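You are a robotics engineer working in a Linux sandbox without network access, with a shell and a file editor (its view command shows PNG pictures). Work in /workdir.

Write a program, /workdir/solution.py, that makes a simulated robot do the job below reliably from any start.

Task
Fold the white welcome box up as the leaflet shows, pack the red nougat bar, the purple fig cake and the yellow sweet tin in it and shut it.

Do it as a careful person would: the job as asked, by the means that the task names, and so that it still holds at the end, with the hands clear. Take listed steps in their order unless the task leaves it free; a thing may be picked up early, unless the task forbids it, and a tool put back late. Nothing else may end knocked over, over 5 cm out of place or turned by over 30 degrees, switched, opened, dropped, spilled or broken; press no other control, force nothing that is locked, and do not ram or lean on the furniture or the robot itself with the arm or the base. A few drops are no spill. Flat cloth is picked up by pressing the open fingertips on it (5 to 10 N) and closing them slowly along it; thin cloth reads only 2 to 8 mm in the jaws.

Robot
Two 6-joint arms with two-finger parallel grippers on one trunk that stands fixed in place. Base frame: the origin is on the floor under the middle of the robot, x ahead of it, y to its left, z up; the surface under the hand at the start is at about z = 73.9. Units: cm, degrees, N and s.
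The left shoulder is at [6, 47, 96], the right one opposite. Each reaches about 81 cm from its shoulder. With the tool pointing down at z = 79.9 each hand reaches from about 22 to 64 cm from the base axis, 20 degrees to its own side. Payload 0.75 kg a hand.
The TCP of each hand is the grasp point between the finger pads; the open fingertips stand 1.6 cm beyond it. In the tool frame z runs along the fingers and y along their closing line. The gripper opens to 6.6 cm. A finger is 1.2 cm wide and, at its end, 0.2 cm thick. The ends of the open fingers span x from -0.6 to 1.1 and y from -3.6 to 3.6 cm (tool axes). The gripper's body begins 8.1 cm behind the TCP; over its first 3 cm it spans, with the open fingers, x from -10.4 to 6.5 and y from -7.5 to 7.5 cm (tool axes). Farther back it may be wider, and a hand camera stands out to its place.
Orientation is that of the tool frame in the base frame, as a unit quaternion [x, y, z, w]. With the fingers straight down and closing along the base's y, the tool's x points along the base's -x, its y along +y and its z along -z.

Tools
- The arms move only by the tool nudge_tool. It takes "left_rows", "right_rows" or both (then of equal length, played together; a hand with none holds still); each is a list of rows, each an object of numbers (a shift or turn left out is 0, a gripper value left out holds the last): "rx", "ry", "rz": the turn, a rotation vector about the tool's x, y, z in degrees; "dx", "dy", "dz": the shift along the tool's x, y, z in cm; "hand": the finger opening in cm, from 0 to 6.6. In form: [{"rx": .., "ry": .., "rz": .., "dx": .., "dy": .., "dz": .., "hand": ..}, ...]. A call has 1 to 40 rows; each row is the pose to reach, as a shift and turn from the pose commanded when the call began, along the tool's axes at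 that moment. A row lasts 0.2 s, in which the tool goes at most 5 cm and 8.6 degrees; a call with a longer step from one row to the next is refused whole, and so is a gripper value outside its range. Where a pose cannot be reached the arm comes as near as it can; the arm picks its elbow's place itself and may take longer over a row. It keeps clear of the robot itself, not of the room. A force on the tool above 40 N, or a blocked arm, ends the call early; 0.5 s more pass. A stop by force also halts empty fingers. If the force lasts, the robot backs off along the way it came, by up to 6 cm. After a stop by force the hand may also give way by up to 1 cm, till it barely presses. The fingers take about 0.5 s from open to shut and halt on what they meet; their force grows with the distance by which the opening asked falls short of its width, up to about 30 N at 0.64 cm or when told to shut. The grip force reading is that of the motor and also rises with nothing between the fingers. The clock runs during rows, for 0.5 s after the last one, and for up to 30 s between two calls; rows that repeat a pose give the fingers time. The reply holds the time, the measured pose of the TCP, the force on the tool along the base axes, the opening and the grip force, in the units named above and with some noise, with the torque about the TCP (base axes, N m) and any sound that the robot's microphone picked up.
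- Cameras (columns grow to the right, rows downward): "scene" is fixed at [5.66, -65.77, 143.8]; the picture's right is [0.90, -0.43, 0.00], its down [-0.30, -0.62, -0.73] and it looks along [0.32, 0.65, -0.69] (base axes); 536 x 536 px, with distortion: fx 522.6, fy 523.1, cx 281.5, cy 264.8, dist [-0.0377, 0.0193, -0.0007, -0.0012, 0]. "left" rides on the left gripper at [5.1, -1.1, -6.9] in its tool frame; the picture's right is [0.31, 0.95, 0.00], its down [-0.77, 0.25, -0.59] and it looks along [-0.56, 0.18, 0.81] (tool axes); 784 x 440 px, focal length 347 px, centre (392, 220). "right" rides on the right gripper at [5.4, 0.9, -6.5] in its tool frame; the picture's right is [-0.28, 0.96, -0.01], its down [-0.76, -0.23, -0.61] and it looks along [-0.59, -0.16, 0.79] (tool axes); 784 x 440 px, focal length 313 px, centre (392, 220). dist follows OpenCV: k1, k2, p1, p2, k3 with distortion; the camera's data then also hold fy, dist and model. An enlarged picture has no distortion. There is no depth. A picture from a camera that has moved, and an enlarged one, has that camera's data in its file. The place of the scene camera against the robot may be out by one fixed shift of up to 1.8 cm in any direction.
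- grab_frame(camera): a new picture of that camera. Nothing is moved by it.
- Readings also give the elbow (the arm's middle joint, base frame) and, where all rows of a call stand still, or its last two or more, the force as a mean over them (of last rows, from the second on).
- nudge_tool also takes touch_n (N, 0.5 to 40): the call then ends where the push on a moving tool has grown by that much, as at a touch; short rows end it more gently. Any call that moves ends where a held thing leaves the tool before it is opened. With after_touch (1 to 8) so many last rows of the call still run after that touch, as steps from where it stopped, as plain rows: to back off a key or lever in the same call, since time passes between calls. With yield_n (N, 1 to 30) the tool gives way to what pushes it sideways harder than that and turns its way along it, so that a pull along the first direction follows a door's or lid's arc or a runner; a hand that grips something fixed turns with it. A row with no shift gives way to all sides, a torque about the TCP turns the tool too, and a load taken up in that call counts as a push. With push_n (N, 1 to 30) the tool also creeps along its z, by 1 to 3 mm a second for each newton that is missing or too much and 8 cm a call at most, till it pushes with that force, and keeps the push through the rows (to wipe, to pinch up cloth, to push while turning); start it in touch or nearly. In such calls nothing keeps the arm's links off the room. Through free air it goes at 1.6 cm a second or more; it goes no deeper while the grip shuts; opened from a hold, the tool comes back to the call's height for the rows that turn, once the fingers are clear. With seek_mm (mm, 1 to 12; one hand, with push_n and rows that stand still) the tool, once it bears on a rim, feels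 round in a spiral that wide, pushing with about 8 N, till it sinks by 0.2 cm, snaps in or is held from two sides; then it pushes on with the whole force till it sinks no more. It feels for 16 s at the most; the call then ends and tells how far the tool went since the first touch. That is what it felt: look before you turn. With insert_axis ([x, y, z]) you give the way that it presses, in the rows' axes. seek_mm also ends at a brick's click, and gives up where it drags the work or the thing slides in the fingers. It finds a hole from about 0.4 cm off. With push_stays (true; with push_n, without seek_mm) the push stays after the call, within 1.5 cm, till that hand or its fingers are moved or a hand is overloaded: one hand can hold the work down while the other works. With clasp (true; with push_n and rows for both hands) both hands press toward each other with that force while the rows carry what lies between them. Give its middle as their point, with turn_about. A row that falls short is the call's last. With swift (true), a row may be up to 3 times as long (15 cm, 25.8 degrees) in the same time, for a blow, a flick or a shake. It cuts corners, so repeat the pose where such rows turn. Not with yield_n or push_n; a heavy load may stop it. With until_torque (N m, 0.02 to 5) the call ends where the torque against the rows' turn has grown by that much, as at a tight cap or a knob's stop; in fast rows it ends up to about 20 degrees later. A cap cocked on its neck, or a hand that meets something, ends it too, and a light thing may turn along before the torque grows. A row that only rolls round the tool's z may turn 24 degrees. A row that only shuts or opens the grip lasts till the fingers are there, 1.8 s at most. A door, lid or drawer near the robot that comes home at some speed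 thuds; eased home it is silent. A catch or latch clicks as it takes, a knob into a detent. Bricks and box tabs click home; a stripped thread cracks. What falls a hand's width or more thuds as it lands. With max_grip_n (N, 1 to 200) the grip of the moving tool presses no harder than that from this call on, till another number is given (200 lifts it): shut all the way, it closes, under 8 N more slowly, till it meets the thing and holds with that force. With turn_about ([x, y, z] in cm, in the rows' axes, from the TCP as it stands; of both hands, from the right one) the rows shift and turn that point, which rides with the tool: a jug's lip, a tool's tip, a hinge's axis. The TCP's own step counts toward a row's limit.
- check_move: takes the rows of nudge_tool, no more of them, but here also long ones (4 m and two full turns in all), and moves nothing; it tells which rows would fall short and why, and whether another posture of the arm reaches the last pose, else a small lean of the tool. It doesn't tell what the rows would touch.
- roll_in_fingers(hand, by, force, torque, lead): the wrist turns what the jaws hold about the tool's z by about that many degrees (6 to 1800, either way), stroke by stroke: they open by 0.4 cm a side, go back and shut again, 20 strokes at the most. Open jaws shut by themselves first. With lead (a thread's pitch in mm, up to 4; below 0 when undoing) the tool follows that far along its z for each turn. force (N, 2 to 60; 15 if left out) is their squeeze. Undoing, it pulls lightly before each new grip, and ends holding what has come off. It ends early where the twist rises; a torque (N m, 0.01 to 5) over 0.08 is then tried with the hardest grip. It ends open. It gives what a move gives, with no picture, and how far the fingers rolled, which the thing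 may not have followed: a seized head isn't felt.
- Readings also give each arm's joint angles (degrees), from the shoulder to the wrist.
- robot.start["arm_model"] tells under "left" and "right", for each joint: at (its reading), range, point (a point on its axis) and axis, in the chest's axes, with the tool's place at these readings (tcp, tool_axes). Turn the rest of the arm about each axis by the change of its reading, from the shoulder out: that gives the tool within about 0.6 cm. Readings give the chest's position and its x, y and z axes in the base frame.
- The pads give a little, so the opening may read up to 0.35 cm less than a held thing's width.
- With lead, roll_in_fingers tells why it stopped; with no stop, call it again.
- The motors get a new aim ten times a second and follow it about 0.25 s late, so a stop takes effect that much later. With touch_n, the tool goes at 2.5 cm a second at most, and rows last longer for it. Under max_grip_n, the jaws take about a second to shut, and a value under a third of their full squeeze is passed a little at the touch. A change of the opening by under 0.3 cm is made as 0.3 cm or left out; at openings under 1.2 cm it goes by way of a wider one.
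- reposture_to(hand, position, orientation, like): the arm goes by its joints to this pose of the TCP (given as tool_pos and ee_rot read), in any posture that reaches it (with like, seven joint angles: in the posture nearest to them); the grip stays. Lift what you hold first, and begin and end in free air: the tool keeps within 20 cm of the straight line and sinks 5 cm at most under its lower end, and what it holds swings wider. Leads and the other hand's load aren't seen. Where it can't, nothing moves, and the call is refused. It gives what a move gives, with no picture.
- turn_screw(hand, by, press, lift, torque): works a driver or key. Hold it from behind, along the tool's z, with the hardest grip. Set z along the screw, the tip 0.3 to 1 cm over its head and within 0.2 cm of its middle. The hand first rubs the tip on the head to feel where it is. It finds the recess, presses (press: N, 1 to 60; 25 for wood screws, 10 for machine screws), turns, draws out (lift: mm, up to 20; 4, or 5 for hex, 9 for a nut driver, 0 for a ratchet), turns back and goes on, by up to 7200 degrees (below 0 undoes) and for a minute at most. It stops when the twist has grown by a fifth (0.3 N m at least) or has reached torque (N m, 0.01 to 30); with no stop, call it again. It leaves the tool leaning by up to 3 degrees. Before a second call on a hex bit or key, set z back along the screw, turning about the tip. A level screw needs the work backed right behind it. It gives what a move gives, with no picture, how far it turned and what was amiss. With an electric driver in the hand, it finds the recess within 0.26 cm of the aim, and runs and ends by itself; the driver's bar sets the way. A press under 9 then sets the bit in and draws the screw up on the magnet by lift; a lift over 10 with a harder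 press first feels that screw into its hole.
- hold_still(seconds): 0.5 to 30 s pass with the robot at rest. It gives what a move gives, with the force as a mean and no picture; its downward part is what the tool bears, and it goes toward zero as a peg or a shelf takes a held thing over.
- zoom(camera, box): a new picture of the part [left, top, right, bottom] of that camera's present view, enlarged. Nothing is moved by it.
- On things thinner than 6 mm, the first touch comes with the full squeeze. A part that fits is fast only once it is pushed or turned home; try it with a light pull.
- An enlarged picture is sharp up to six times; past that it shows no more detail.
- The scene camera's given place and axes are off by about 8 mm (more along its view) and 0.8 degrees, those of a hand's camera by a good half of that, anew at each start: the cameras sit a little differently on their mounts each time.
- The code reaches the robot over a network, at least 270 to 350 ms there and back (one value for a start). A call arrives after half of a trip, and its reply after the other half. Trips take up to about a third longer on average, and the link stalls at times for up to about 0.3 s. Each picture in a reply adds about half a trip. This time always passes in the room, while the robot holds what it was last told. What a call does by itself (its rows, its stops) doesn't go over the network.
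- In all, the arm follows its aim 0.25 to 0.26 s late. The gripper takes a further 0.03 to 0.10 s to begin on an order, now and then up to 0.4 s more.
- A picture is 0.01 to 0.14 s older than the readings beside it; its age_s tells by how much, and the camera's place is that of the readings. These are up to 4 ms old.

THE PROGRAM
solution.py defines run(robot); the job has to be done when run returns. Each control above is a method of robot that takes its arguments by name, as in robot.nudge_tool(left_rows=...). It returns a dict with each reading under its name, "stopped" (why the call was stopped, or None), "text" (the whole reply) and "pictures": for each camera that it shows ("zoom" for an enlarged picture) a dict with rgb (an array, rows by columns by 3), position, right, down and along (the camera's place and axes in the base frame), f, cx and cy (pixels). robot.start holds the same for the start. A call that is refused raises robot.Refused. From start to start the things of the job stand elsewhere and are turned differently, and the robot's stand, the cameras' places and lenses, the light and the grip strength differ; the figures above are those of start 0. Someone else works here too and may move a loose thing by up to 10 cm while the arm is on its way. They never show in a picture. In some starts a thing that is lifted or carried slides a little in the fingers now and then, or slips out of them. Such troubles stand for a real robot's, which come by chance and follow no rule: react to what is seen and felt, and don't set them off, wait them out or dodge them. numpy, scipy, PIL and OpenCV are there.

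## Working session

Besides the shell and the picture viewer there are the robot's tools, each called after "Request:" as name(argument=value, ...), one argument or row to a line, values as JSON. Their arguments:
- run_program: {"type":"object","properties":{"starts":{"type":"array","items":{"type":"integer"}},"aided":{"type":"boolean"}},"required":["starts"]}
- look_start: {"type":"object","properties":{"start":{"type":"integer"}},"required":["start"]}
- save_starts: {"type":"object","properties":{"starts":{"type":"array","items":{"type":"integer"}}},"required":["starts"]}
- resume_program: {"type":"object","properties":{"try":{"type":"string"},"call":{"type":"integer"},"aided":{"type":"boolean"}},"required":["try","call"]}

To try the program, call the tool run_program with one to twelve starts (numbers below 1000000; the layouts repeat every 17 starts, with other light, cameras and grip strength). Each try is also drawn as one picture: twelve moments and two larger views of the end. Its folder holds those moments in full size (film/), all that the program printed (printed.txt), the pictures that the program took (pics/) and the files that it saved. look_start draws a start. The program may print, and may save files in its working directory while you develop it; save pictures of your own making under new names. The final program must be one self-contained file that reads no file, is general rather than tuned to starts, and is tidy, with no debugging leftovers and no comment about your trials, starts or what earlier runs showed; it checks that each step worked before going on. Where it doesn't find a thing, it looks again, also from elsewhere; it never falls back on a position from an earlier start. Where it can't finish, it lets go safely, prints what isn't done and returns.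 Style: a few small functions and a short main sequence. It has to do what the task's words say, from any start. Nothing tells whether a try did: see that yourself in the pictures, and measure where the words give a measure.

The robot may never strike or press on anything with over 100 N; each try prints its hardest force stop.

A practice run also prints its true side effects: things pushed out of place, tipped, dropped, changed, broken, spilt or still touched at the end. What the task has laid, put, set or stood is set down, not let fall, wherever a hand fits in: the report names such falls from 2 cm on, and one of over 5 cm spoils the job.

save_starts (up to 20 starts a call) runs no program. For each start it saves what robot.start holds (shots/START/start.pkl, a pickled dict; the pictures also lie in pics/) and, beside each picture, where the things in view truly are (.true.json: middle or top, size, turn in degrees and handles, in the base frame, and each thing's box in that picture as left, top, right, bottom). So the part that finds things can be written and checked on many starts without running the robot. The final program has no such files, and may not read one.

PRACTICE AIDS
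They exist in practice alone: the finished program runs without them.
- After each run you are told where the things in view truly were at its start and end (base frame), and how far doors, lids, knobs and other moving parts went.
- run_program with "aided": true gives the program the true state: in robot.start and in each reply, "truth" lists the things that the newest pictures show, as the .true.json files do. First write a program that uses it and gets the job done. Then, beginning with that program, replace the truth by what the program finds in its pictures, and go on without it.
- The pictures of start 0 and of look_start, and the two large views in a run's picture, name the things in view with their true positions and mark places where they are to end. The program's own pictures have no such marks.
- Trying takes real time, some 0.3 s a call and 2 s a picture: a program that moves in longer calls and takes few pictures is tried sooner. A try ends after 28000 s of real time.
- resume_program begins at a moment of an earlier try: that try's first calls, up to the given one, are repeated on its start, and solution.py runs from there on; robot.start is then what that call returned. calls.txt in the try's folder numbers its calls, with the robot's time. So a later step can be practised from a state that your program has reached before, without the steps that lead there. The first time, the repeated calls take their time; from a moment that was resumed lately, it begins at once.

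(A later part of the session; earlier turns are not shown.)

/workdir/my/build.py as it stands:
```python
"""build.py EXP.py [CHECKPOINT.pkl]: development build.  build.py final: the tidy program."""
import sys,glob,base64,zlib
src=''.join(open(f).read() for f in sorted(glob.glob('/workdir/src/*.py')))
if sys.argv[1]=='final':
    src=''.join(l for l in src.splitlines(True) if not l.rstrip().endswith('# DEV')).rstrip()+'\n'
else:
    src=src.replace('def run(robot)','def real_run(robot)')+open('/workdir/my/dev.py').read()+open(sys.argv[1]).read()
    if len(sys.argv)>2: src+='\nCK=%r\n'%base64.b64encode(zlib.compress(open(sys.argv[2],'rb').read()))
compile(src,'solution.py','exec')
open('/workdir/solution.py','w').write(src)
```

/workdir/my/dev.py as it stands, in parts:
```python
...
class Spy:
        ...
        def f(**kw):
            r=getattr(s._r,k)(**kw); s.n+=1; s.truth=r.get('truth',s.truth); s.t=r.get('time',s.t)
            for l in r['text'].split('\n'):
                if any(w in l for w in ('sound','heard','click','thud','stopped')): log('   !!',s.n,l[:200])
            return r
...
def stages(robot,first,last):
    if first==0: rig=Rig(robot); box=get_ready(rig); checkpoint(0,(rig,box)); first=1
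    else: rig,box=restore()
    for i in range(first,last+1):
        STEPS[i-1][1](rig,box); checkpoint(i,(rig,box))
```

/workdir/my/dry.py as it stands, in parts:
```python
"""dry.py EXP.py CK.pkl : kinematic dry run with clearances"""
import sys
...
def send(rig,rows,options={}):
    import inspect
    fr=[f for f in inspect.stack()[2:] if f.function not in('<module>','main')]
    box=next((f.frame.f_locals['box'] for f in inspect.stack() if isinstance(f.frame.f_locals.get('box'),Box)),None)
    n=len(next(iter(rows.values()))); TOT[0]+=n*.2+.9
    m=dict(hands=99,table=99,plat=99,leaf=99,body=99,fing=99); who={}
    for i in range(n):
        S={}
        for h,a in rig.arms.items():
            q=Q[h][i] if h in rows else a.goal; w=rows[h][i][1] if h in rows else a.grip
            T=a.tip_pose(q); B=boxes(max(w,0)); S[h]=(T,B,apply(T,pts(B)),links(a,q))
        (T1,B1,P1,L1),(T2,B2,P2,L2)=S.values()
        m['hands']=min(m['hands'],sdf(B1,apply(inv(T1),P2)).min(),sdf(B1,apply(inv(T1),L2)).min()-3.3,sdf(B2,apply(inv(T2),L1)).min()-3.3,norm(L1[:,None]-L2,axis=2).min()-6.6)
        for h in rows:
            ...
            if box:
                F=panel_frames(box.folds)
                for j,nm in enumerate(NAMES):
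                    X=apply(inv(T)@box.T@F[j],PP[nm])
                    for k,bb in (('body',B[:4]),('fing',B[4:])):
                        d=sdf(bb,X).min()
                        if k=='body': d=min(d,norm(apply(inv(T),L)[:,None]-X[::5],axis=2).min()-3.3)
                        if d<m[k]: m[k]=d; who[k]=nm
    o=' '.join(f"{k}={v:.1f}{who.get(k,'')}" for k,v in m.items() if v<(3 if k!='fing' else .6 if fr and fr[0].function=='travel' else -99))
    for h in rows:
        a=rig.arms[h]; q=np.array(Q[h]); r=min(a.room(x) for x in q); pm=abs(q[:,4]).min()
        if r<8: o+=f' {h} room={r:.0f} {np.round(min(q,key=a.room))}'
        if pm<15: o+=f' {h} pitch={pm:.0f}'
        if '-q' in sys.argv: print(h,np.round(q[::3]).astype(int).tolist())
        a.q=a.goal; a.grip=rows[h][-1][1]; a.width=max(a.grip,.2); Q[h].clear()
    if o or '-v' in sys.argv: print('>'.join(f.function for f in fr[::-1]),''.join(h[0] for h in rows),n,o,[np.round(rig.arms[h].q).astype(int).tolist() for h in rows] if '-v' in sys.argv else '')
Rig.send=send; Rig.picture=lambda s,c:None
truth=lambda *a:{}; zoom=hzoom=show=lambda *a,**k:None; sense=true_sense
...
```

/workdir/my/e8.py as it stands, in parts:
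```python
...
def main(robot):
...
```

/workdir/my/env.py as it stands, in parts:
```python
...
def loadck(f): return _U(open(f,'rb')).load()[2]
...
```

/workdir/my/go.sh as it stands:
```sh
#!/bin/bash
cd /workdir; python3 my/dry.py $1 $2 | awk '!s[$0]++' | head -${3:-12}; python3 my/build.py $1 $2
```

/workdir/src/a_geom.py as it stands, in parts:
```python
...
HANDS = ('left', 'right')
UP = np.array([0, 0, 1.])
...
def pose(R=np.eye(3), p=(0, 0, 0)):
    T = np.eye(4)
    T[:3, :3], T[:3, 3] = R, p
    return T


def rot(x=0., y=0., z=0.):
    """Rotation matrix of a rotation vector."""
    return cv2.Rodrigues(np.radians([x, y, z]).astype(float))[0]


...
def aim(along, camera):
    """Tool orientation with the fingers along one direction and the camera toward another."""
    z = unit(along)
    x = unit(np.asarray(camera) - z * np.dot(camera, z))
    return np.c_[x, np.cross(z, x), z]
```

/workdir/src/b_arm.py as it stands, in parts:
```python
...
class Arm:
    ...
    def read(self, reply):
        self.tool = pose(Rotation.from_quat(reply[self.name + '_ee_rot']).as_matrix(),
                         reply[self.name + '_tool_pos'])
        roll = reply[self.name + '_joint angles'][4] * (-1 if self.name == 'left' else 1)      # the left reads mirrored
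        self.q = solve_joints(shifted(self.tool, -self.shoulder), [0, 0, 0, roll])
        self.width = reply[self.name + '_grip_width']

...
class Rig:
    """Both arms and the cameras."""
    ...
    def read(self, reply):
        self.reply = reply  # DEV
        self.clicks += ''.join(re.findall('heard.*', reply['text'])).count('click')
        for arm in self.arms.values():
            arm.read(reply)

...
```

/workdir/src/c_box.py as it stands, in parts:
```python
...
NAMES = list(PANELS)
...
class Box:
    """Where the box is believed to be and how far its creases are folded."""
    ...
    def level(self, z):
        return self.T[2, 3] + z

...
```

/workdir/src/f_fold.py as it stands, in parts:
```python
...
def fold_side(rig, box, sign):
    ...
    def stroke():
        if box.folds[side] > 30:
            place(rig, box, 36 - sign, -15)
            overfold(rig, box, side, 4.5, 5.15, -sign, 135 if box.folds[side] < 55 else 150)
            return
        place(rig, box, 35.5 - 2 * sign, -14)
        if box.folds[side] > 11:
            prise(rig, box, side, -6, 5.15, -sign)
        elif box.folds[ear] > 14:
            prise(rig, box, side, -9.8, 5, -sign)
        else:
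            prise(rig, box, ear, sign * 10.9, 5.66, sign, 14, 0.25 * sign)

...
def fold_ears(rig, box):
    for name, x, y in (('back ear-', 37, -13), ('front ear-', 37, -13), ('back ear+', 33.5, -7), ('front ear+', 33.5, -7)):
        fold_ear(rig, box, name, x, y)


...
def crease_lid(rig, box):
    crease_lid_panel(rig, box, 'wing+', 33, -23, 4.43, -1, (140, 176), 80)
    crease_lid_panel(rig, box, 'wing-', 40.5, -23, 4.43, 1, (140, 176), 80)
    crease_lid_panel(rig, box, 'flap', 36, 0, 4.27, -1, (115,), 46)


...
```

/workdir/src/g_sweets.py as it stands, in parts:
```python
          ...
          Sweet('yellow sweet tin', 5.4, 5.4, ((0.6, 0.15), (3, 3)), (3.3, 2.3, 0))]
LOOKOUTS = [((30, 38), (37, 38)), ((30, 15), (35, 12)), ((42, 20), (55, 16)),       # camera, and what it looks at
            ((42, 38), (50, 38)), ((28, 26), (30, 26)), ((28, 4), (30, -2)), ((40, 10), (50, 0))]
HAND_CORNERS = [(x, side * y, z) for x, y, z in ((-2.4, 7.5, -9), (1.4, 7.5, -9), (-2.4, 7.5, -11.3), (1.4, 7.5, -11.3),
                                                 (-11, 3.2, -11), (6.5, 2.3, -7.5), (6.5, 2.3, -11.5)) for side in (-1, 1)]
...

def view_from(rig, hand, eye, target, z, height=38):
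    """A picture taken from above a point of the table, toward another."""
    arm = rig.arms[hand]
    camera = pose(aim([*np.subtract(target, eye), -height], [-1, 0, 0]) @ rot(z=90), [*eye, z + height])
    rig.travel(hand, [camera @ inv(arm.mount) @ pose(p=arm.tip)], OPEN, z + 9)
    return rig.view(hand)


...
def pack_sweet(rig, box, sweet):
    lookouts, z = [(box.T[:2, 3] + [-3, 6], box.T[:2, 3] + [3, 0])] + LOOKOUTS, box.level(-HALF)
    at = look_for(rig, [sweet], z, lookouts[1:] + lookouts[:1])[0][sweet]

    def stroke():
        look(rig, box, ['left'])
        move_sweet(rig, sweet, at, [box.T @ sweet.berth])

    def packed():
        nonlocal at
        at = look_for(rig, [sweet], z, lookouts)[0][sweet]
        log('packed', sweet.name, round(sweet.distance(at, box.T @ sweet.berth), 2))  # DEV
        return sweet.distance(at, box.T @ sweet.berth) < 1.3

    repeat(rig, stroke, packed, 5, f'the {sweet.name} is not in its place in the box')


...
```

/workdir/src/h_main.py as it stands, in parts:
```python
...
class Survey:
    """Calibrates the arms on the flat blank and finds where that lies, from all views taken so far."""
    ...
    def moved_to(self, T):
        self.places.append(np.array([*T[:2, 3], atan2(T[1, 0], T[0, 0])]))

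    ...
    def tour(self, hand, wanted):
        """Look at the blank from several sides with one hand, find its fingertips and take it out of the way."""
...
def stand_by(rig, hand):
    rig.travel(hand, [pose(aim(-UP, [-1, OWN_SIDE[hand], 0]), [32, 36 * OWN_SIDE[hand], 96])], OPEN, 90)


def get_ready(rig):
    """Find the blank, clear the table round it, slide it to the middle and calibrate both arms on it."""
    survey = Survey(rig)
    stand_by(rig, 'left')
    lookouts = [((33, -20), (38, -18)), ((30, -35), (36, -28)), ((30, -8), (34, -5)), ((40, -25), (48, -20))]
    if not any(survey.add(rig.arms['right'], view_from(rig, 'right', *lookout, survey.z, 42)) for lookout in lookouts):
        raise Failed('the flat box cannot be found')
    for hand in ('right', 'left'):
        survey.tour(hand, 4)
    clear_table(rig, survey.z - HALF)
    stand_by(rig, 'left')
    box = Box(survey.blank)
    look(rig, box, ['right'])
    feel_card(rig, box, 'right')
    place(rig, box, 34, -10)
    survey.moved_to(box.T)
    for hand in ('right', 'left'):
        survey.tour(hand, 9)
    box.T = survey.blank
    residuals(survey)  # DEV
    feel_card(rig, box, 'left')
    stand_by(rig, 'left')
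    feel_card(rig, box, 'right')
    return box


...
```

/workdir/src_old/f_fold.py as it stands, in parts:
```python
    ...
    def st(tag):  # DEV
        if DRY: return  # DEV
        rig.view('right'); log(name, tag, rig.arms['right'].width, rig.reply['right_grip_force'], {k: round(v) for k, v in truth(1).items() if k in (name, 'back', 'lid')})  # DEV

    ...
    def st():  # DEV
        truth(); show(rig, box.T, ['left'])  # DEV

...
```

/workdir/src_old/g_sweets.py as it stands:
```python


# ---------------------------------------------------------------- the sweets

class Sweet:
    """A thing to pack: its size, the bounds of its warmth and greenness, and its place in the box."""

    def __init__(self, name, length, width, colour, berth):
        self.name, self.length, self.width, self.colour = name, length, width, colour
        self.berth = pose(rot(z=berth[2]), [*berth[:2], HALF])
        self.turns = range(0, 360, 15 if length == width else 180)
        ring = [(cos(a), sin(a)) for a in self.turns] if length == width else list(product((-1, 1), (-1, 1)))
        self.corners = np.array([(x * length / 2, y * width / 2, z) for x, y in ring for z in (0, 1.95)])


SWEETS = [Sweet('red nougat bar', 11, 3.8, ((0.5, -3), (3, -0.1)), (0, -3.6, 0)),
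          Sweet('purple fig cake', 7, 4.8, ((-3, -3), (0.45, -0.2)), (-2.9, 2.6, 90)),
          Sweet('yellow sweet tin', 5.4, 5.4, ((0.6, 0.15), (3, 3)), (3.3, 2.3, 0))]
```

```bash
cd /workdir && python3 - <<'E'
p='my/dry.py'; s=open(p).read()
s=s[:s.index('Rig.send=send')]
s=s.replace('"""dry.py EXP.py CK.pkl : kinematic dry run with clearances"""','"""dry.py FIRST LAST [CK]: kinematic dry run with clearances"""')
s=s.replace("m=dict(hands=99,","m=dict(ball=99,hands=99,").replace("            if box:\n","            m['ball']=min(m['ball'],np.max([46.5-P[:,0],6-P[:,1],P[:,2]-z0-7],0).min())\n            if box:\n")
s=s.replace("('<module>','main')","('<module>','main','w','repeat','stroke')").replace("v<(3 if k!='fing'","v<(LIM if k!='fing'")
s+='''LIM=2.2
Rig.send=send; Rig.view=lambda s,c:None
log=lambda *a:print(*a) if 'STOP' in a[0] else None
def after(name,f):
    g=globals()[name]
    def w(rig,box,*a,**k):
        r=g(rig,box,*a,**k); f(rig,box,*a); return r
    globals()[name]=w
track=lambda *a:True; likeliest=lambda *a:{}
_place=place
def place(rig,box,x,y):
    global track
    def track(*a): box.T=pose(p=[x,y,box.level(0)]); return True
    _place(rig,box,x,y); track=lambda *a:True
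after('prise',lambda r,b,n,*a:b.folds.update({n:23 if 'ear' in n else b.folds[n]+18 if 'side' in n else 36}))
after('overfold',lambda r,b,n,al,L,f,top,*a:b.folds.update({n:{115:56,135:64,140:67,150:77}.get(top,95)},**({'back ear'+n[-1]:5} if 'side' in n else {})))
after('tuck_ear',lambda r,b,h,n:b.folds.update({n:89}))
after('reach_under_front',lambda r,b:b.folds.update(front=35))
after('roll_front',lambda r,b:b.folds.update(ROLLED))
after('press_tabs',lambda r,b:setattr(r,'clicks',2))
after('leave_side',lambda r,b,h,*a:h=='left' and b.folds.update(back=max(35,b.folds['back'])))
rig=loadck(sys.argv[3] if len(sys.argv)>3 and sys.argv[3][0]!='-' else 'runs/063_start0/ck_cal.pkl')[0]; rig.clicks=0
first,last=map(int,sys.argv[1:3])
if first==0:
    Survey.add=lambda *a:True; find_fingertips=lambda v,b,a:a.tip
    for x,y in ((30,-1),(47,-24),(34,-10)):
        sv=Survey(rig); sv.moved_to(pose(p=[x,y,74])); print('tour',x,y); stand_by(rig,'left')
        for h in ('right','left'): sv.tour(h,9 if x==34 else 4)
    for l in LOOKOUTS: view_from(rig,'left',*l,74)
box=Box(pose(p=[34,-10,74]))
for h in HANDS: stand_by(rig,h)
AT={s:pose(rot(z=30*i),[30+7*i,32,73.85]) for i,s in enumerate(SWEETS)}
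find_sweet=lambda v,s,*a:AT[s]
def _moved(rig,sweet,at,goals): AT[sweet]=goals[0]
after('move_sweet',_moved)
for i in range(1,last+1):
    if i<first:
        box.folds.update([{'side+':77,'side-':77},{n:89 for n in NAMES if 'ear' in n},ROLLED,{'wing+':95,'wing-':95,'flap':56},{'back':35},{}][i-1]); box.T=pose(p=[37,-1,74] if i>4 else [35,-10,74])
    else: print('--',STEPS[i-1][0],round(TOT[0])); STEPS[i-1][1](rig,box)
print('time',TOT)
'''
open(p,'w').write(s)
E
time python3 my/dry.py 0 7 2>&1 | awk '!s[$0]++' | cut -c1-150
```

```text
tour 30 -1
tour 47 -24
tour 34 -10
tour>travel l 51  left pitch=0 
tour>travel l 19  left pitch=0 
Traceback (most recent call last):
  File "/workdir/my/dry.py", line 84, in <module>
    for l in LOOKOUTS: view_from(rig,'left',*l,74)
                       ~~~~~~~~~^^^^^^^^^^^^^^^^^^
  File "/workdir/solution.py", line 1181, in view_from
  File "/workdir/solution.py", line 297, in travel
    while played:
  File "/workdir/solution.py", line 288, in move
Stopped: the left arm cannot reach a pose
real	0m5.018s
user	0m4.789s
sys	0m0.384s
```

```bash
cd /workdir && sed -i 's/((28, 4), (30, -2)), ((40, 10), (50, 0))/((26, 10), (30, -2)), ((35, 15), (50, 0))/; s/def view_from(rig, hand, eye, target, z, height=38)/def view_from(rig, hand, eye, target, z, height=36)/' src/g_sweets.py; python3 my/dry.py 0 7 2>&1 | awk '!s[$0]++' | cut -c1-150; cat src/*.py | wc -l
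```

```text
tour 30 -1
tour 47 -24
tour 34 -10
tour>travel l 51  left pitch=0 
tour>travel l 19  left pitch=0 
-- fold the sides up 199
fold_sides>fold_side>prise r 16 table=1.7 body=1.7floor 
fold_sides>fold_side>prise r 15 table=1.7 body=1.7floor 
fold_sides>fold_side>prise>travel r 11 leaf=2.0 
fold_sides>fold_side>prise r 7 leaf=1.4 
fold_sides>fold_side>prise r 24 table=2.0 leaf=1.7 body=2.0floor 
fold_sides>fold_side>prise r 22 table=2.0 body=2.0floor 
fold_sides>fold_side>prise>travel r 11 leaf=2.1 
fold_sides>fold_side>prise r 21 table=2.0 leaf=1.8 body=2.0floor 
fold_sides>fold_side>prise r 19 table=2.0 body=2.0floor 
fold_sides>fold_side>overfold>travel r 13 leaf=1.4 fing=0.5side+ 
fold_sides>fold_side>overfold r 6 leaf=1.1 
fold_sides>fold_side>overfold r 21 table=1.7 leaf=1.4 body=1.7floor 
fold_sides>fold_side>overfold r 19 table=1.7 leaf=1.4 body=1.7floor 
fold_sides>fold_side>stands>look>withdraw>travel r 14 leaf=2.1 
fold_sides>fold_side>overfold>travel r 13 fing=0.5side+ 
fold_sides>fold_side>overfold r 21 table=2.2 body=2.2floor 
fold_sides>fold_side>overfold r 18 table=2.1 body=2.2floor 
fold_sides>fold_side>prise r 16 table=2.0 body=2.0back 
fold_sides>fold_side>prise r 15 table=2.0 body=2.0back 
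fold_sides>fold_side>prise r 16 table=2.0 body=2.0floor 
fold_sides>fold_side>prise r 15 table=2.0 body=2.0floor 
fold_sides>fold_side>overfold>travel r 13 fing=0.5side- 
fold_sides>fold_side>overfold r 21 table=1.7 body=1.7floor 
fold_sides>fold_side>overfold r 19 table=1.7 body=1.7floor 
fold_sides>fold_side>overfold r 21 table=2.2 body=1.0side+ 
fold_sides>fold_side>overfold r 18 table=2.1 body=1.0side+ right room=8 [ 41.  62.  55.  33.  99. -53.] 
-- fold the ears in 419
fold_ears>fold_ear>tuck_ear>travel r 20 plat=2.1 fing=0.2side- 
fold_ears>fold_ear>tuck_ear>travel l 20 plat=2.1 fing=0.2side- 
fold_ears>fold_ear>place>place>look>withdraw>travel r 13 fing=0.6side- 
fold_ears>fold_ear>tuck_ear>travel r 20 leaf=1.6 fing=0.2side+ 
fold_ears>fold_ear>tuck_ear>travel l 20 ball=-0.6 leaf=1.6 fing=0.2side+ 
fold_ears>fold_ear>tuck_ear l 26 ball=0.3 
fold_ears>fold_ear>tuck_ear l 15 ball=1.6 
-- roll the front wall over 537
fold_front>place>place>look>withdraw>travel r 10 fing=-0.3back ear+ 
fold_front>reach_under_front>travel l 23 table=1.6 
fold_front>reach_under_front>travel r 11 body=2.1back ear- 
fold_front>reach_under_front r 10 body=2.1back ear- 
fold_front>reach_under_front lr 13 table=1.5 body=2.1back ear- 
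fold_front>reach_under_front r 4 body=2.1back ear- 
fold_front>roll_front>take_side>travel r 33 plat=1.8 
fold_front>roll_front>take_side r 6 plat=2.1 
fold_front>roll_front l 27 body=0.5inner 
fold_front>roll_front l 14 body=0.1inner 
fold_front>roll_front>leave_side r 6 plat=1.8 
-- fold the wings and the flap in 650
crease_lid>crease_lid_panel>take_front>travel l 20 body=2.1top 
crease_lid>crease_lid_panel>take_front l 9 body=2.1top 
crease_lid>crease_lid_panel>prise>travel r 10 leaf=-0.0 fing=0.5wing+ 
crease_lid>crease_lid_panel>prise l 4 body=2.1top 
crease_lid>crease_lid_panel>prise r 5 leaf=0.3 
crease_lid>crease_lid_panel>prise rl 12 leaf=1.4 body=2.1top 
crease_lid>crease_lid_panel>prise r 26 table=1.7 body=1.7lid 
crease_lid>crease_lid_panel>prise r 22 table=1.7 body=1.7lid 
crease_lid>crease_lid_panel>overfold>travel r 10 fing=0.5wing+ 
crease_lid>crease_lid_panel>overfold r 23 table=1.8 body=1.9lid 
crease_lid>crease_lid_panel>overfold>travel r 9 fing=0.5wing+ 
crease_lid>crease_lid_panel>leave_front l 7 body=2.1top 
crease_lid>crease_lid_panel>take_front l 14 body=2.1top 
crease_lid>crease_lid_panel>prise>travel r 11 fing=0.5wing- 
crease_lid>crease_lid_panel>prise rl 13 body=2.1top 
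crease_lid>crease_lid_panel>prise r 16 table=1.7 leaf=0.8 body=1.3wing+ 
crease_lid>crease_lid_panel>prise r 15 table=1.7 leaf=0.8 body=1.1wing+ 
crease_lid>crease_lid_panel>overfold>travel r 9 fing=0.5wing- 
crease_lid>crease_lid_panel>overfold r 20 table=1.8 leaf=1.3 body=0.1wing+ 
crease_lid>crease_lid_panel>overfold r 27 body=0.8wing+ 
crease_lid>crease_lid_panel>overfold r 23 body=0.8wing+ 
crease_lid>crease_lid_panel>take_front l 11 body=2.1top 
crease_lid>crease_lid_panel>prise>travel r 20 fing=0.5flap 
crease_lid>crease_lid_panel>prise rl 12 body=2.1top 
crease_lid>crease_lid_panel>prise r 16 table=1.6 body=0.8wing- 
crease_lid>crease_lid_panel>prise r 15 table=1.6 body=0.8wing- 
crease_lid>crease_lid_panel>overfold>travel r 20 fing=0.5flap 
crease_lid>crease_lid_panel>overfold r 19 body=1.6wing- 
crease_lid>crease_lid_panel>overfold r 17 body=1.6wing- 
-- raise the back wall and the lid 872
raise_lid>take_front>travel l 20 body=2.1top 
raise_lid>take_front l 11 body=2.1top 
raise_lid>leave_front l 7 body=2.1top 
raise_lid>take_side>travel l 34 body=1.6front fing=0.5floor 
raise_lid>take_side l 6 body=1.6front 
raise_lid>travel r 33 table=0.9 
raise_lid rl 14 table=0.5 body=1.3front 
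raise_lid>leave_side l 6 body=1.3front 
-- pack the sweets 931
Traceback (most recent call last):
  File "/workdir/my/dry.py", line 94, in <module>
    else: print('--',STEPS[i-1][0],round(TOT[0])); STEPS[i-1][1](rig,box)
                                                   ~~~~~~~~~~~~~^^^^^^^^^
  File "/workdir/solution.py", line 1279, in pack
  File "/workdir/solution.py", line 1274, in pack_sweet
  File "/workdir/solution.py", line 772, in repeat
    """Bend a low panel up: one finger presses behind the crease, the other takes the edge, and the hand rolls."""
           ^^^^^^^
  File "/workdir/solution.py", line 1270, in packed
  File "/workdir/solution.py", line 1189, in look_for
  File "/workdir/solution.py", line 1181, in view_from
  File "/workdir/solution.py", line 297, in travel
    while played:
  File "/workdir/solution.py", line 288, in move
Stopped: the left arm cannot reach a pose
1405
```

```bash
cd /workdir && python3 - <<'E'
p='src/g_sweets.py'; s=open(p).read()
a=s.index('LOOKOUTS = ['); b=s.index('HAND_CORNERS =')
s=s[:a]+'''LOOKOUTS = [((30, 38, 36), (37, 38)), ((30, 15, 36), (35, 12)), ((41, 21, 34), (55, 16)), ((42, 38, 36), (50, 38)),
            ((28, 26, 36), (30, 26)), ((26, 8, 28), (30, -2)), ((38, 14, 28), (50, 0))]
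'''+s[b:]
s=s.replace("def view_from(rig, hand, eye, target, z, height=36):","def view_from(rig, hand, eye, target, z):").replace('"""A picture taken from above a point of the table, toward another."""','"""A picture taken from a point above the table toward one on it."""')
s=s.replace("aim([*np.subtract(target, eye), -height], [-1, 0, 0]) @ rot(z=90), [*eye, z + height])","aim(np.subtract([*target, 0], eye), [-1, 0, 0]) @ rot(z=90), eye + z * UP)")
s=s.replace("[(box.T[:2, 3] + [-3, 6], box.T[:2, 3] + [3, 0])]","[((box.T[0, 3] - 4, box.T[1, 3] + 7, 24), box.T[:2, 3] + [4, 0])]")
open(p,'w').write(s)
p='src/h_main.py'; s=open(p).read()
s=s.replace("[((33, -20), (38, -18)), ((30, -35), (36, -28)), ((30, -8), (34, -5)), ((40, -25), (48, -20))]","[((33, -20, 42), (38, -18)), ((30, -35, 36), (36, -28)), ((28, -12, 32), (34, -5))]").replace("survey.z, 42)","survey.z)")
open(p,'w').write(s)
p='src/f_fold.py'; s=open(p).read()
s=s.replace("place(rig, box, 36 - sign, -15)","place(rig, box, 35.6 - 1.4 * sign, -15.5)").replace("33.5, -7)","33.5, -9)").replace("'wing+', 33, -23","'wing+', 32, -23")
open(p,'w').write(s)
E
python3 my/dry.py 2 2 2>&1 | awk '!s[$0]++' | cut -c1-150;python3 my/dry.py 6 7 2>&1 | awk '!s[$0]++' | cut -c1-150
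cat > my/st.sh <<'E'
#!/bin/bash
# st.sh FIRST LAST [RUNDIR] : dev build running stages FIRST..LAST (resume from RUNDIR's checkpoint)
cd /workdir; printf "def main(robot):\n    stages(robot,$1,$2)\n$EXTRA\n" > my/es.py
if [ $1 = 0 ]; then python3 my/build.py my/es.py; else python3 my/build.py my/es.py runs/$3/ck_$(($1-1)).pkl; grep "CHECKPOINT $(($1-1))" runs/$3/log.txt; fi
E
chmod +x my/st.sh; my/st.sh 0 7
```

```text
-- fold the ears in 6
fold_ears>fold_ear>pin l 6 ball=2.1 
fold_ears>fold_ear>tuck_ear>travel r 20 plat=1.6 fing=0.2side- 
fold_ears>fold_ear>tuck_ear>travel l 20 plat=1.6 fing=0.2side- 
fold_ears>fold_ear>place>place r 7 body=2.1back ear- 
fold_ears>fold_ear>tuck_ear>travel r 20 leaf=1.6 fing=0.2side+ right room=7 [  30.   37.   91.   24.   51. -168.] 
fold_ears>fold_ear>tuck_ear r 26  right room=7 [  30.   35.   94.   25.   50. -168.] 
fold_ears>fold_ear>tuck_ear>travel l 20 ball=0.2 leaf=1.6 fing=0.2side+ 
fold_ears>fold_ear>tuck_ear l 26 ball=0.3 
fold_ears>fold_ear>tuck_ear l 15 ball=1.6 
time [135.2]
-- pack the sweets 6
pack>pack_sweet>move_sweet>travel l 13 ball=-0.2 
pack>pack_sweet>move_sweet l 7 ball=-1.7 
pack>pack_sweet>move_sweet l 9 ball=-0.1 
pack>pack_sweet>move_sweet l 7 ball=-0.4 
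pack>pack_sweet>packed>look_for>view_from>travel l 23 ball=1.5 
-- shut the lid 74
shut_lid>take_side>travel l 33 fing=-0.2top 
shut_lid r 23 body=-2.2flap 
shut_lid r 7 body=1.5lid 
shut_lid>tuck_flap>travel l 21 hands=0.2 
shut_lid>tuck_flap l 8 hands=0.3 
shut_lid>tuck_flap lr 14 body=1.9flap 
shut_lid>tuck_flap rl 16 body=0.6lid 
shut_lid>tuck_flap lr 15 body=0.6lid 
time [138.39999999999998]
```

Request:
run_program(
  starts=[12],
  aided=true,
)

```text
start 12: the program ran to its end; ended at 1295 s after 538 calls; force stops 4, the hardest at 40 N; side effects: none; picture: runs/064_start12/film.png
truly, at the start (base frame, cm): white welcome box middle [32.3, -22.4, 73.5], turned -161.0 degrees; red nougat bar middle [23.7, 2.5, 74.3], turned 150.0 degrees; white welcome box inside top [32.3, -22.6, 73.6], turned -161.0 degrees; purple fig cake middle [34.0, 11.5, 74.3], turned 117.0 degrees; yellow sweet tin middle [47.8, -2.0, 74.3], turned -72.0 degrees; box leaflet middle [63.9, -41.5, 86.6], turned -84.0 degrees; white welcome box left back ear middle [46.1, -29.5, 73.5], turned to 0.0 degrees (shut 90.0, open 0.0); white welcome box left lid wing middle [48.7, -40.3, 73.5], turned to 0.0 degrees (shut 90.0, open 0.0); white welcome box back wall middle [36.0, -33.1, 73.5], turned to -0.0 degrees (shut 90.0, open 0.0); white welcome box lid middle [39.4, -43.2, 73.5], turned to 0.0 degrees (shut 90.0, open 0.0); tennis ball middle [49.9, 16.0, 77.0], turned 43.0 degrees; white welcome box left side middle [42.4, -18.9, 73.5], turned to -0.0 degrees (shut 90.0, open 0.0); white welcome box inner wall middle [26.8, -6.4, 73.5], turned to -0.0 degrees (shut 90.0, open 0.0); white welcome box left front ear middle [38.7, -8.3, 73.5], turned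 to -0.0 degrees (shut 90.0, open 0.0); white welcome box wall top middle [27.7, -9.1, 73.5], turned to -0.0 degrees (shut 90.0, open 0.0); blue trinket dish middle [49.9, 16.0, 74.3], turned -137.0 degrees
truly, at the end (base frame, cm): white welcome box middle [33.7, -10.2, 73.5], turned 179.0 degrees; red nougat bar middle [32.2, 32.1, 74.3], turned 179.0 degrees; white welcome box inside top [33.7, -10.3, 73.6], turned 179.0 degrees; white welcome box inner wall middle [33.9, 2.5, 77.8], turned to 68.8 degrees (shut 90.0, open 0.0); white welcome box wall top middle [33.9, 3.5, 75.4], turned to 32.2 degrees (shut 90.0, open 0.0); white welcome box lid middle [33.4, -32.1, 73.5], turned to 0.0 degrees (shut 90.0, open 0.0); white welcome box right front ear middle [28.2, -1.7, 76.5], turned to 89.2 degrees (shut 90.0, open 0.0); white welcome box front wall middle [33.8, 0.9, 74.3], turned to 18.7 degrees (shut 90.0, open 0.0); white welcome box right back ear middle [27.9, -18.5, 76.4], turned to 88.7 degrees (shut 90.0, open 0.0); white welcome box left front ear middle [39.6, -1.9, 76.6], turned to 89.3 degrees (shut 90.0, open 0.0); white welcome box right lid wing middle [23.7, -32.3, 73.5], turned to 1.3 degrees (shut 90.0, open 0.0); white welcome box back wall middle [33.5, -21.4, 73.5], turned to -0.0 degrees (shut 90.0, open 0.0); white welcome box left back ear middle [39.5, -18.6, 76.6], turned to 89.2 degrees (shut 90.0, open 0.0); white welcome box left lid wing middle [43.1, -32.6, 73.5], turned to 1.2 degrees (shut 90.0, open 0.0); white welcome box lid flap middle [33.2, -42.3, 73.5], turned to 0.3 degrees (shut 90.0, open 0.0); tennis ball middle [49.9, 16.0, 77.0], turned 43.0 degrees
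truly, parts that move: white welcome box left back ear turns from 90 (shut) to 0 (open) degrees: 0 at the start, -16.5 to 162.8 on the way, 89.2 at the end; white welcome box left lid wing turns from 90 (shut) to 0 (open) degrees: 0 at the start, 0 to 1.4 on the way, 1.2 at the end; white welcome box back wall turns from 90 (shut) to 0 (open) degrees: -0 at the start, -1.9 to 1.7 on the way, -0 at the end; white welcome box lid turns from 90 (shut) to 0 (open) degrees: 0 at the start, -0.8 to 0.2 on the way, 0 at the end; white welcome box left side turns from 90 (shut) to 0 (open) degrees: -0 at the start, -2.3 to 141.7 on the way, 77.7 at the end; white welcome box inner wall turns from 90 (shut) to 0 (open) degrees: -0 at the start, -0.1 to 121.1 on the way, 68.8 at the end; white welcome box left front ear turns from 90 (shut) to 0 (open) degrees: -0 at the start, -14.5 to 165 on the way, 89.3 at the end; white welcome box wall top turns from 90 (shut) to 0 (open) degrees: -0 at the start, -0 to 60.3 on the way, 32.2 at the end
```

```bash
cd /workdir; grep -v '^~' runs/064*/log.txt | cut -c1-170
```

```text
new place [ 31.95 -22.16  73.26]
tip right [-0.43 -0.12  0.3 ] [-0.1  -0.44  0.09  0.39]
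tip left [-0.01 -0.79 -0.06] [-0.08  0.4   0.09 -0.43]
take red nougat bar [24.56  2.64] [-0.15 -0.06  0.19] -> [32.91 32.  ]
gripped 3.75 4.1 [-0.11  0.09 -0.15]
take purple fig cake [34.82 11.64] [ 0.01 -0.07 -0.12] -> [44.5 31. ]
gripped 4.7 5.3 [-0.12  0.03 -0.12]
take yellow sweet tin [48.69 -1.81] [0.08 0.1  0.09] -> [52.15 35.5 ]
gripped 5.33 3.3 [-0.02 -0.01 -0.05]
  see #80 1.00 [ 33.12 -22.4 ] 19.5 err [0.8 0. ] 
  see #92 0.15 [ 35.05 -18.04] 14.6 err [ 2.3 -6.6] 
  see #92 1.00 [ 33.43 -11.18] 14.0 err [0.7 0.2] 
  see #98 0.99 [ 33.25 -10.79] 13.9 err [0.8 0. ] 
  see #104 0.99 [ 33.15 -10.61] 13.9 err [0.9 0.1] 
  see #110 1.00 [ 33.25 -10.5 ] 13.8 err [0.8 0.1] 
tip right [-0.43 -0.12  0.3 ] [-0.1  -0.44  0.09  0.39]
tip left [-0.04 -0.77  0.01] [-0.11  0.55  0.12 -0.59]
resid left 9 [0.14 0.08 0.11 0.58] [-0.71  0.58 -0.31  3.9  -2.07  0.88]
resid right 9 [0.17 0.1  0.09 0.5 ] [ 0.13 -0.03  0.15 -1.73 -1.58  0.63]
CHECKPOINT 0 call 175 time 384.1
  see #181 1.00 [ 32.7  -14.64] 9.7 err [ 0.9 -0.1] 
  see #187 1.00 [ 32.7  -14.51] 9.5 err [ 0.9 -0.2] 
  see #193 1.00 [ 32.9  -14.21] 9.2 err [ 0.8 -0.2] 
  see #199 1.00 [ 32.89 -14.18] 9.1 err [ 0.9 -0.2] 
   !! 204 stopped in row 16 (right hand): the force on the tool passed its limit at 40 N (the readings are from after the stop); the commanded pose is now the measured on
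   !! STOPPED 
    prise(rig, box, ear, sign * 10.9, 5.66, sign, 14, 0.25 * sign)
    ~~~~~^^^^^^^^^^^^^^^^^^^^^^^^^^^^^^^^^^^^^^^^^^^^^^^^^^^^^^^^^
  File "solutio Stopped('stopped in row 16 (right hand): the force on the tool passed its limit at 40 N (t
  see #211 0.99 [30.7  -9.04] 1.9 err [ 0.7 -0.1] side+=1 backE+=25
  see #217 1.00 [ 33.38 -13.7 ] 0.1 err [ 0.9 -0.2] 
prise side+ [-0.13  0.19 -0.09] w 4.51 7.6 side+=46
  see #225 0.97 [ 32.39 -13.93] -0.2 err [ 0.8 -0.2] side+=21 backE+=26
  see #231 0.99 [ 33.7  -13.78] -0.4 err [ 0.8 -0.2] 
prise side+ [-0.12  0.06 -0.09] w 4.27 6.6 side+=74
  see #239 0.96 [ 32.66 -14.01] -1.0 err [ 0.8 -0.2] side+=38 backE+=26
  see #245 0.96 [ 34.19 -15.22] -1.3 err [ 0.8 -0.2] 
over side+ 135 side+=122 1.02 [5.4, 1.4, 20.2]
  see #252 0.94 [ 32.29 -15.38] 0.3 err [ 0.9 -0.3] side+=66 backE+=12
  see #258 0.95 [ 34.16 -15.24] -0.2 err [ 0.9 -0.2] 
over side+ 150 side+=142 2.12 [2.3, -3.8, 17.7]
  see #265 0.95 [ 33.56 -15.25] 0.5 err [ 0.9 -0.2] side+=78 backE+=-3
  see #271 0.98 [ 37.3  -13.67] -0.4 err [ 0.8 -0.2] 
prise back ear- [-0.07 -0.06 -0.12] w 5.62 4.3 backE-=54
  see #281 0.96 [ 37.27 -13.29] -0.9 err [ 0.9 -0.2] side-=-1 backE-=24
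prise side- [ 0.01 -0.02  0.01] w 5.07 7.5 side-=57
  see #289 0.96 [ 38.11 -13.49] -3.0 err [ 0.8 -0.1] side-=27 backE-=25
prise side- [-0.1   0.08  0.  ] w 4.01 3.3 side-=95
  see #297 0.91 [ 39.19 -13.39] -3.1 err [ 0.8 -0.2] side-=48 backE-=25
  see #303 0.87 [ 37.   -15.39] -2.4 err [ 0.8 -0.2] 
over side- 135 side-=135 1.51 [-12.5, -12.2, 23.6]
  see #310 0.89 [ 37.73 -15.45] -3.1 err [ 0.8 -0.1] side-=73 backE-=10
   !! 313 stopped in row 22 (right hand): the held thing left the tool; the commanded pose is now the measured one
over side- 150 side-=143 2.15 [-4.9, -3.6, 24.5]
  see #318 0.84 [ 38.4  -15.45] -3.4 err [ 0.8 -0.1] side-=81 frontE-=0/-7 backE-=-4
CHECKPOINT 1 call 318 time 722.0
  see #324 0.87 [ 37.22 -12.92] -1.2 err [ 0.8 -0.1] frontE-=0/-7
tuck back ear- backE-=162 1.04 0.2
  see #336 0.73 [ 37.31 -12.59] -0.6 err [0.9 0. ] frontE-=0/-7 backE-=92/89
tuck front ear- frontE-=162 1.04 0.2
  see #348 0.77 [ 37.23 -12.7 ] -0.6 err [ 0.9 -0. ] frontE-=91
  see #354 0.85 [33.74 -9.47] 1.1 err [ 0.8 -0.1] 
tuck back ear+ backE+=163 1.06 0.8
  see #366 0.74 [33.8  -9.23] 1.6 err [ 0.9 -0. ] backE+=93/90
tuck front ear+ frontE+=165 1.45 0.4
  see #378 0.73 [33.72 -9.31] 1.6 err [ 0.9 -0. ] frontE+=91
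CHECKPOINT 2 call 378 time 878.7
  see #384 0.83 [ 34.82 -11.11] 0.6 err [ 0.8 -0.1] 
  see #396 0.71 [ 34.66 -10.96] 0.4 err [1. 0.] front=35
front [36, 0, 0, 77, 77, 91, 91] 0
  see #402 0.83 [35.13 -7.13] 0.6 err [ 0.7 -0. ] 
roll front=91 top=22 inner=78 side+=80 side-=90 frontE+=94 frontE-=108
roll front=89 top=30 inner=112 side+=84 side-=90 frontE+=90 frontE-=90 2.49
roll front=90 top=60 inner=119 side+=88 side-=90 frontE+=90 frontE-=90 0.84
  see #424 0.63 [35.47 -7.04] 0.5 err [ 1.  -0.1] front=77/52 top=-0/32 inner=-0/69
front [56, 25, 75, 77, 77, 90, 91] 0
   !! 431 stopped in row 23 (left hand): the force on the tool passed its limit at 40 N (the readings are from after the stop); the commanded pose is now the measured one
   !! STOPPED 
    roll_front(rig, box)
    ~~~~~~~~~~^^^^^^^^^^
  File "solution.py", line 1004, in roll_front
    rig.move(speed=1, left=up)
    ~~~~~~~~^^^^^^^^^ Stopped('stopped in row 23 (left hand): the force on the tool passed its limit at 40 N (th
  see #442 0.65 [35.91 -7.32] -0.9 err [ 0.9 -0.2] front=48 top=25/32
front [56, 25, 75, 77, 77, 90, 91] 0
roll front=57 top=36 inner=85 side+=90 side-=90 frontE+=130 frontE-=114
   !! 451 stopped in row 3 (left hand): the force on the tool passed its limit at 40 N (the readings are from after the stop); the commanded pose is now the measured one
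   !! STOPPED 
    roll_front(rig, box)
    ~~~~~~~~~~^^^^^^^^^^
  File "solution.py", line 1006, in roll_front
    rig.move(speed=1, left=down)
    ~~~~~~~~^^^^^^^ Stopped('stopped in row 3 (left hand): the force on the tool passed its limit at 40 N (the
  see #462 0.65 [36.47 -7.79] -2.0 err [ 0.9 -0.2] front=45 top=25/32
front [56, 25, 75, 77, 77, 90, 91] 0
  see #468 0.82 [35.08 -6.72] -0.5 err [ 0.9 -0.1] front=56/45 top=25/32
   !! 475 stopped in row 23 (left hand): the force on the tool passed its limit at 40 N (the readings are from after the stop); the commanded pose is now the measured one
   !! STOPPED 
    roll_front(rig, box)
    ~~~~~~~~~~^^^^^^^^^^
  File "solution.py", line 1004, in roll_front
    rig.move(speed=1, left=up)
    ~~~~~~~~^^^^^^^^^ Stopped('stopped in row 23 (left hand): the force on the tool passed its limit at 40 N (th
  see #486 0.68 [35.54 -7.34] -2.5 err [ 0.9 -0.2] front=55/41 top=25/32
front [56, 25, 75, 77, 77, 89, 91] 0
roll front=34 top=39 inner=90 side+=78 side-=91 frontE+=97 frontE-=100
roll front=17 top=32 inner=69 side+=78 side-=90 frontE+=90 frontE-=89 1.46
roll front=17 top=32 inner=69 side+=78 side-=90 frontE+=90 frontE-=89 0.42
  see #508 0.72 [35.46 -6.79] -1.6 err [ 1.  -0.1] front=20/17 top=25/32
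front [20, 25, 75, 77, 77, 89, 91] 0
  see #514 0.75 [ 34.98 -10.51] -0.8 err [ 0.9 -0.1] top=25/32
  see #526 0.73 [ 34.85 -10.36] -0.6 err [ 1.  -0.1] front=20 top=25/32
front [20, 25, 75, 77, 77, 88, 91] 0
  see #538 0.73 [ 34.61 -10.27] -0.7 err [ 0.9 -0.1] front=20 top=25/32
front [20, 25, 75, 77, 77, 88, 91] 0
Traceback (most recent call last):
  File "solution.py", line 1449, in run
    try: main(SPY)
         ~~~~^^^^^
  File "solution.py", line 1477, in main
    stages(robot,0,7)
    ~~~~~~^^^^^^^^^^^
  File "solution.py", line 1475, in stages
    STEPS[i-1][1](rig,box); checkpoint(i,(rig,box))
    ~~~~~~~~~~~~~^^^^^^^^^
  File "solution.py", line 1048, in fold_front
    repeat(rig, stroke, locked, 8, 'the front wall does not lock')
    ~~~~~~^^^^^^^^^^^^^^^^^^^^^^^^^^^^^^^^^^^^^^^^^^^^^^^^^^^^^^^^
  File "solution.py", line 774, in repeat
    raise Failed(what)
<run_path>.Failed: the front wall does not lock
```

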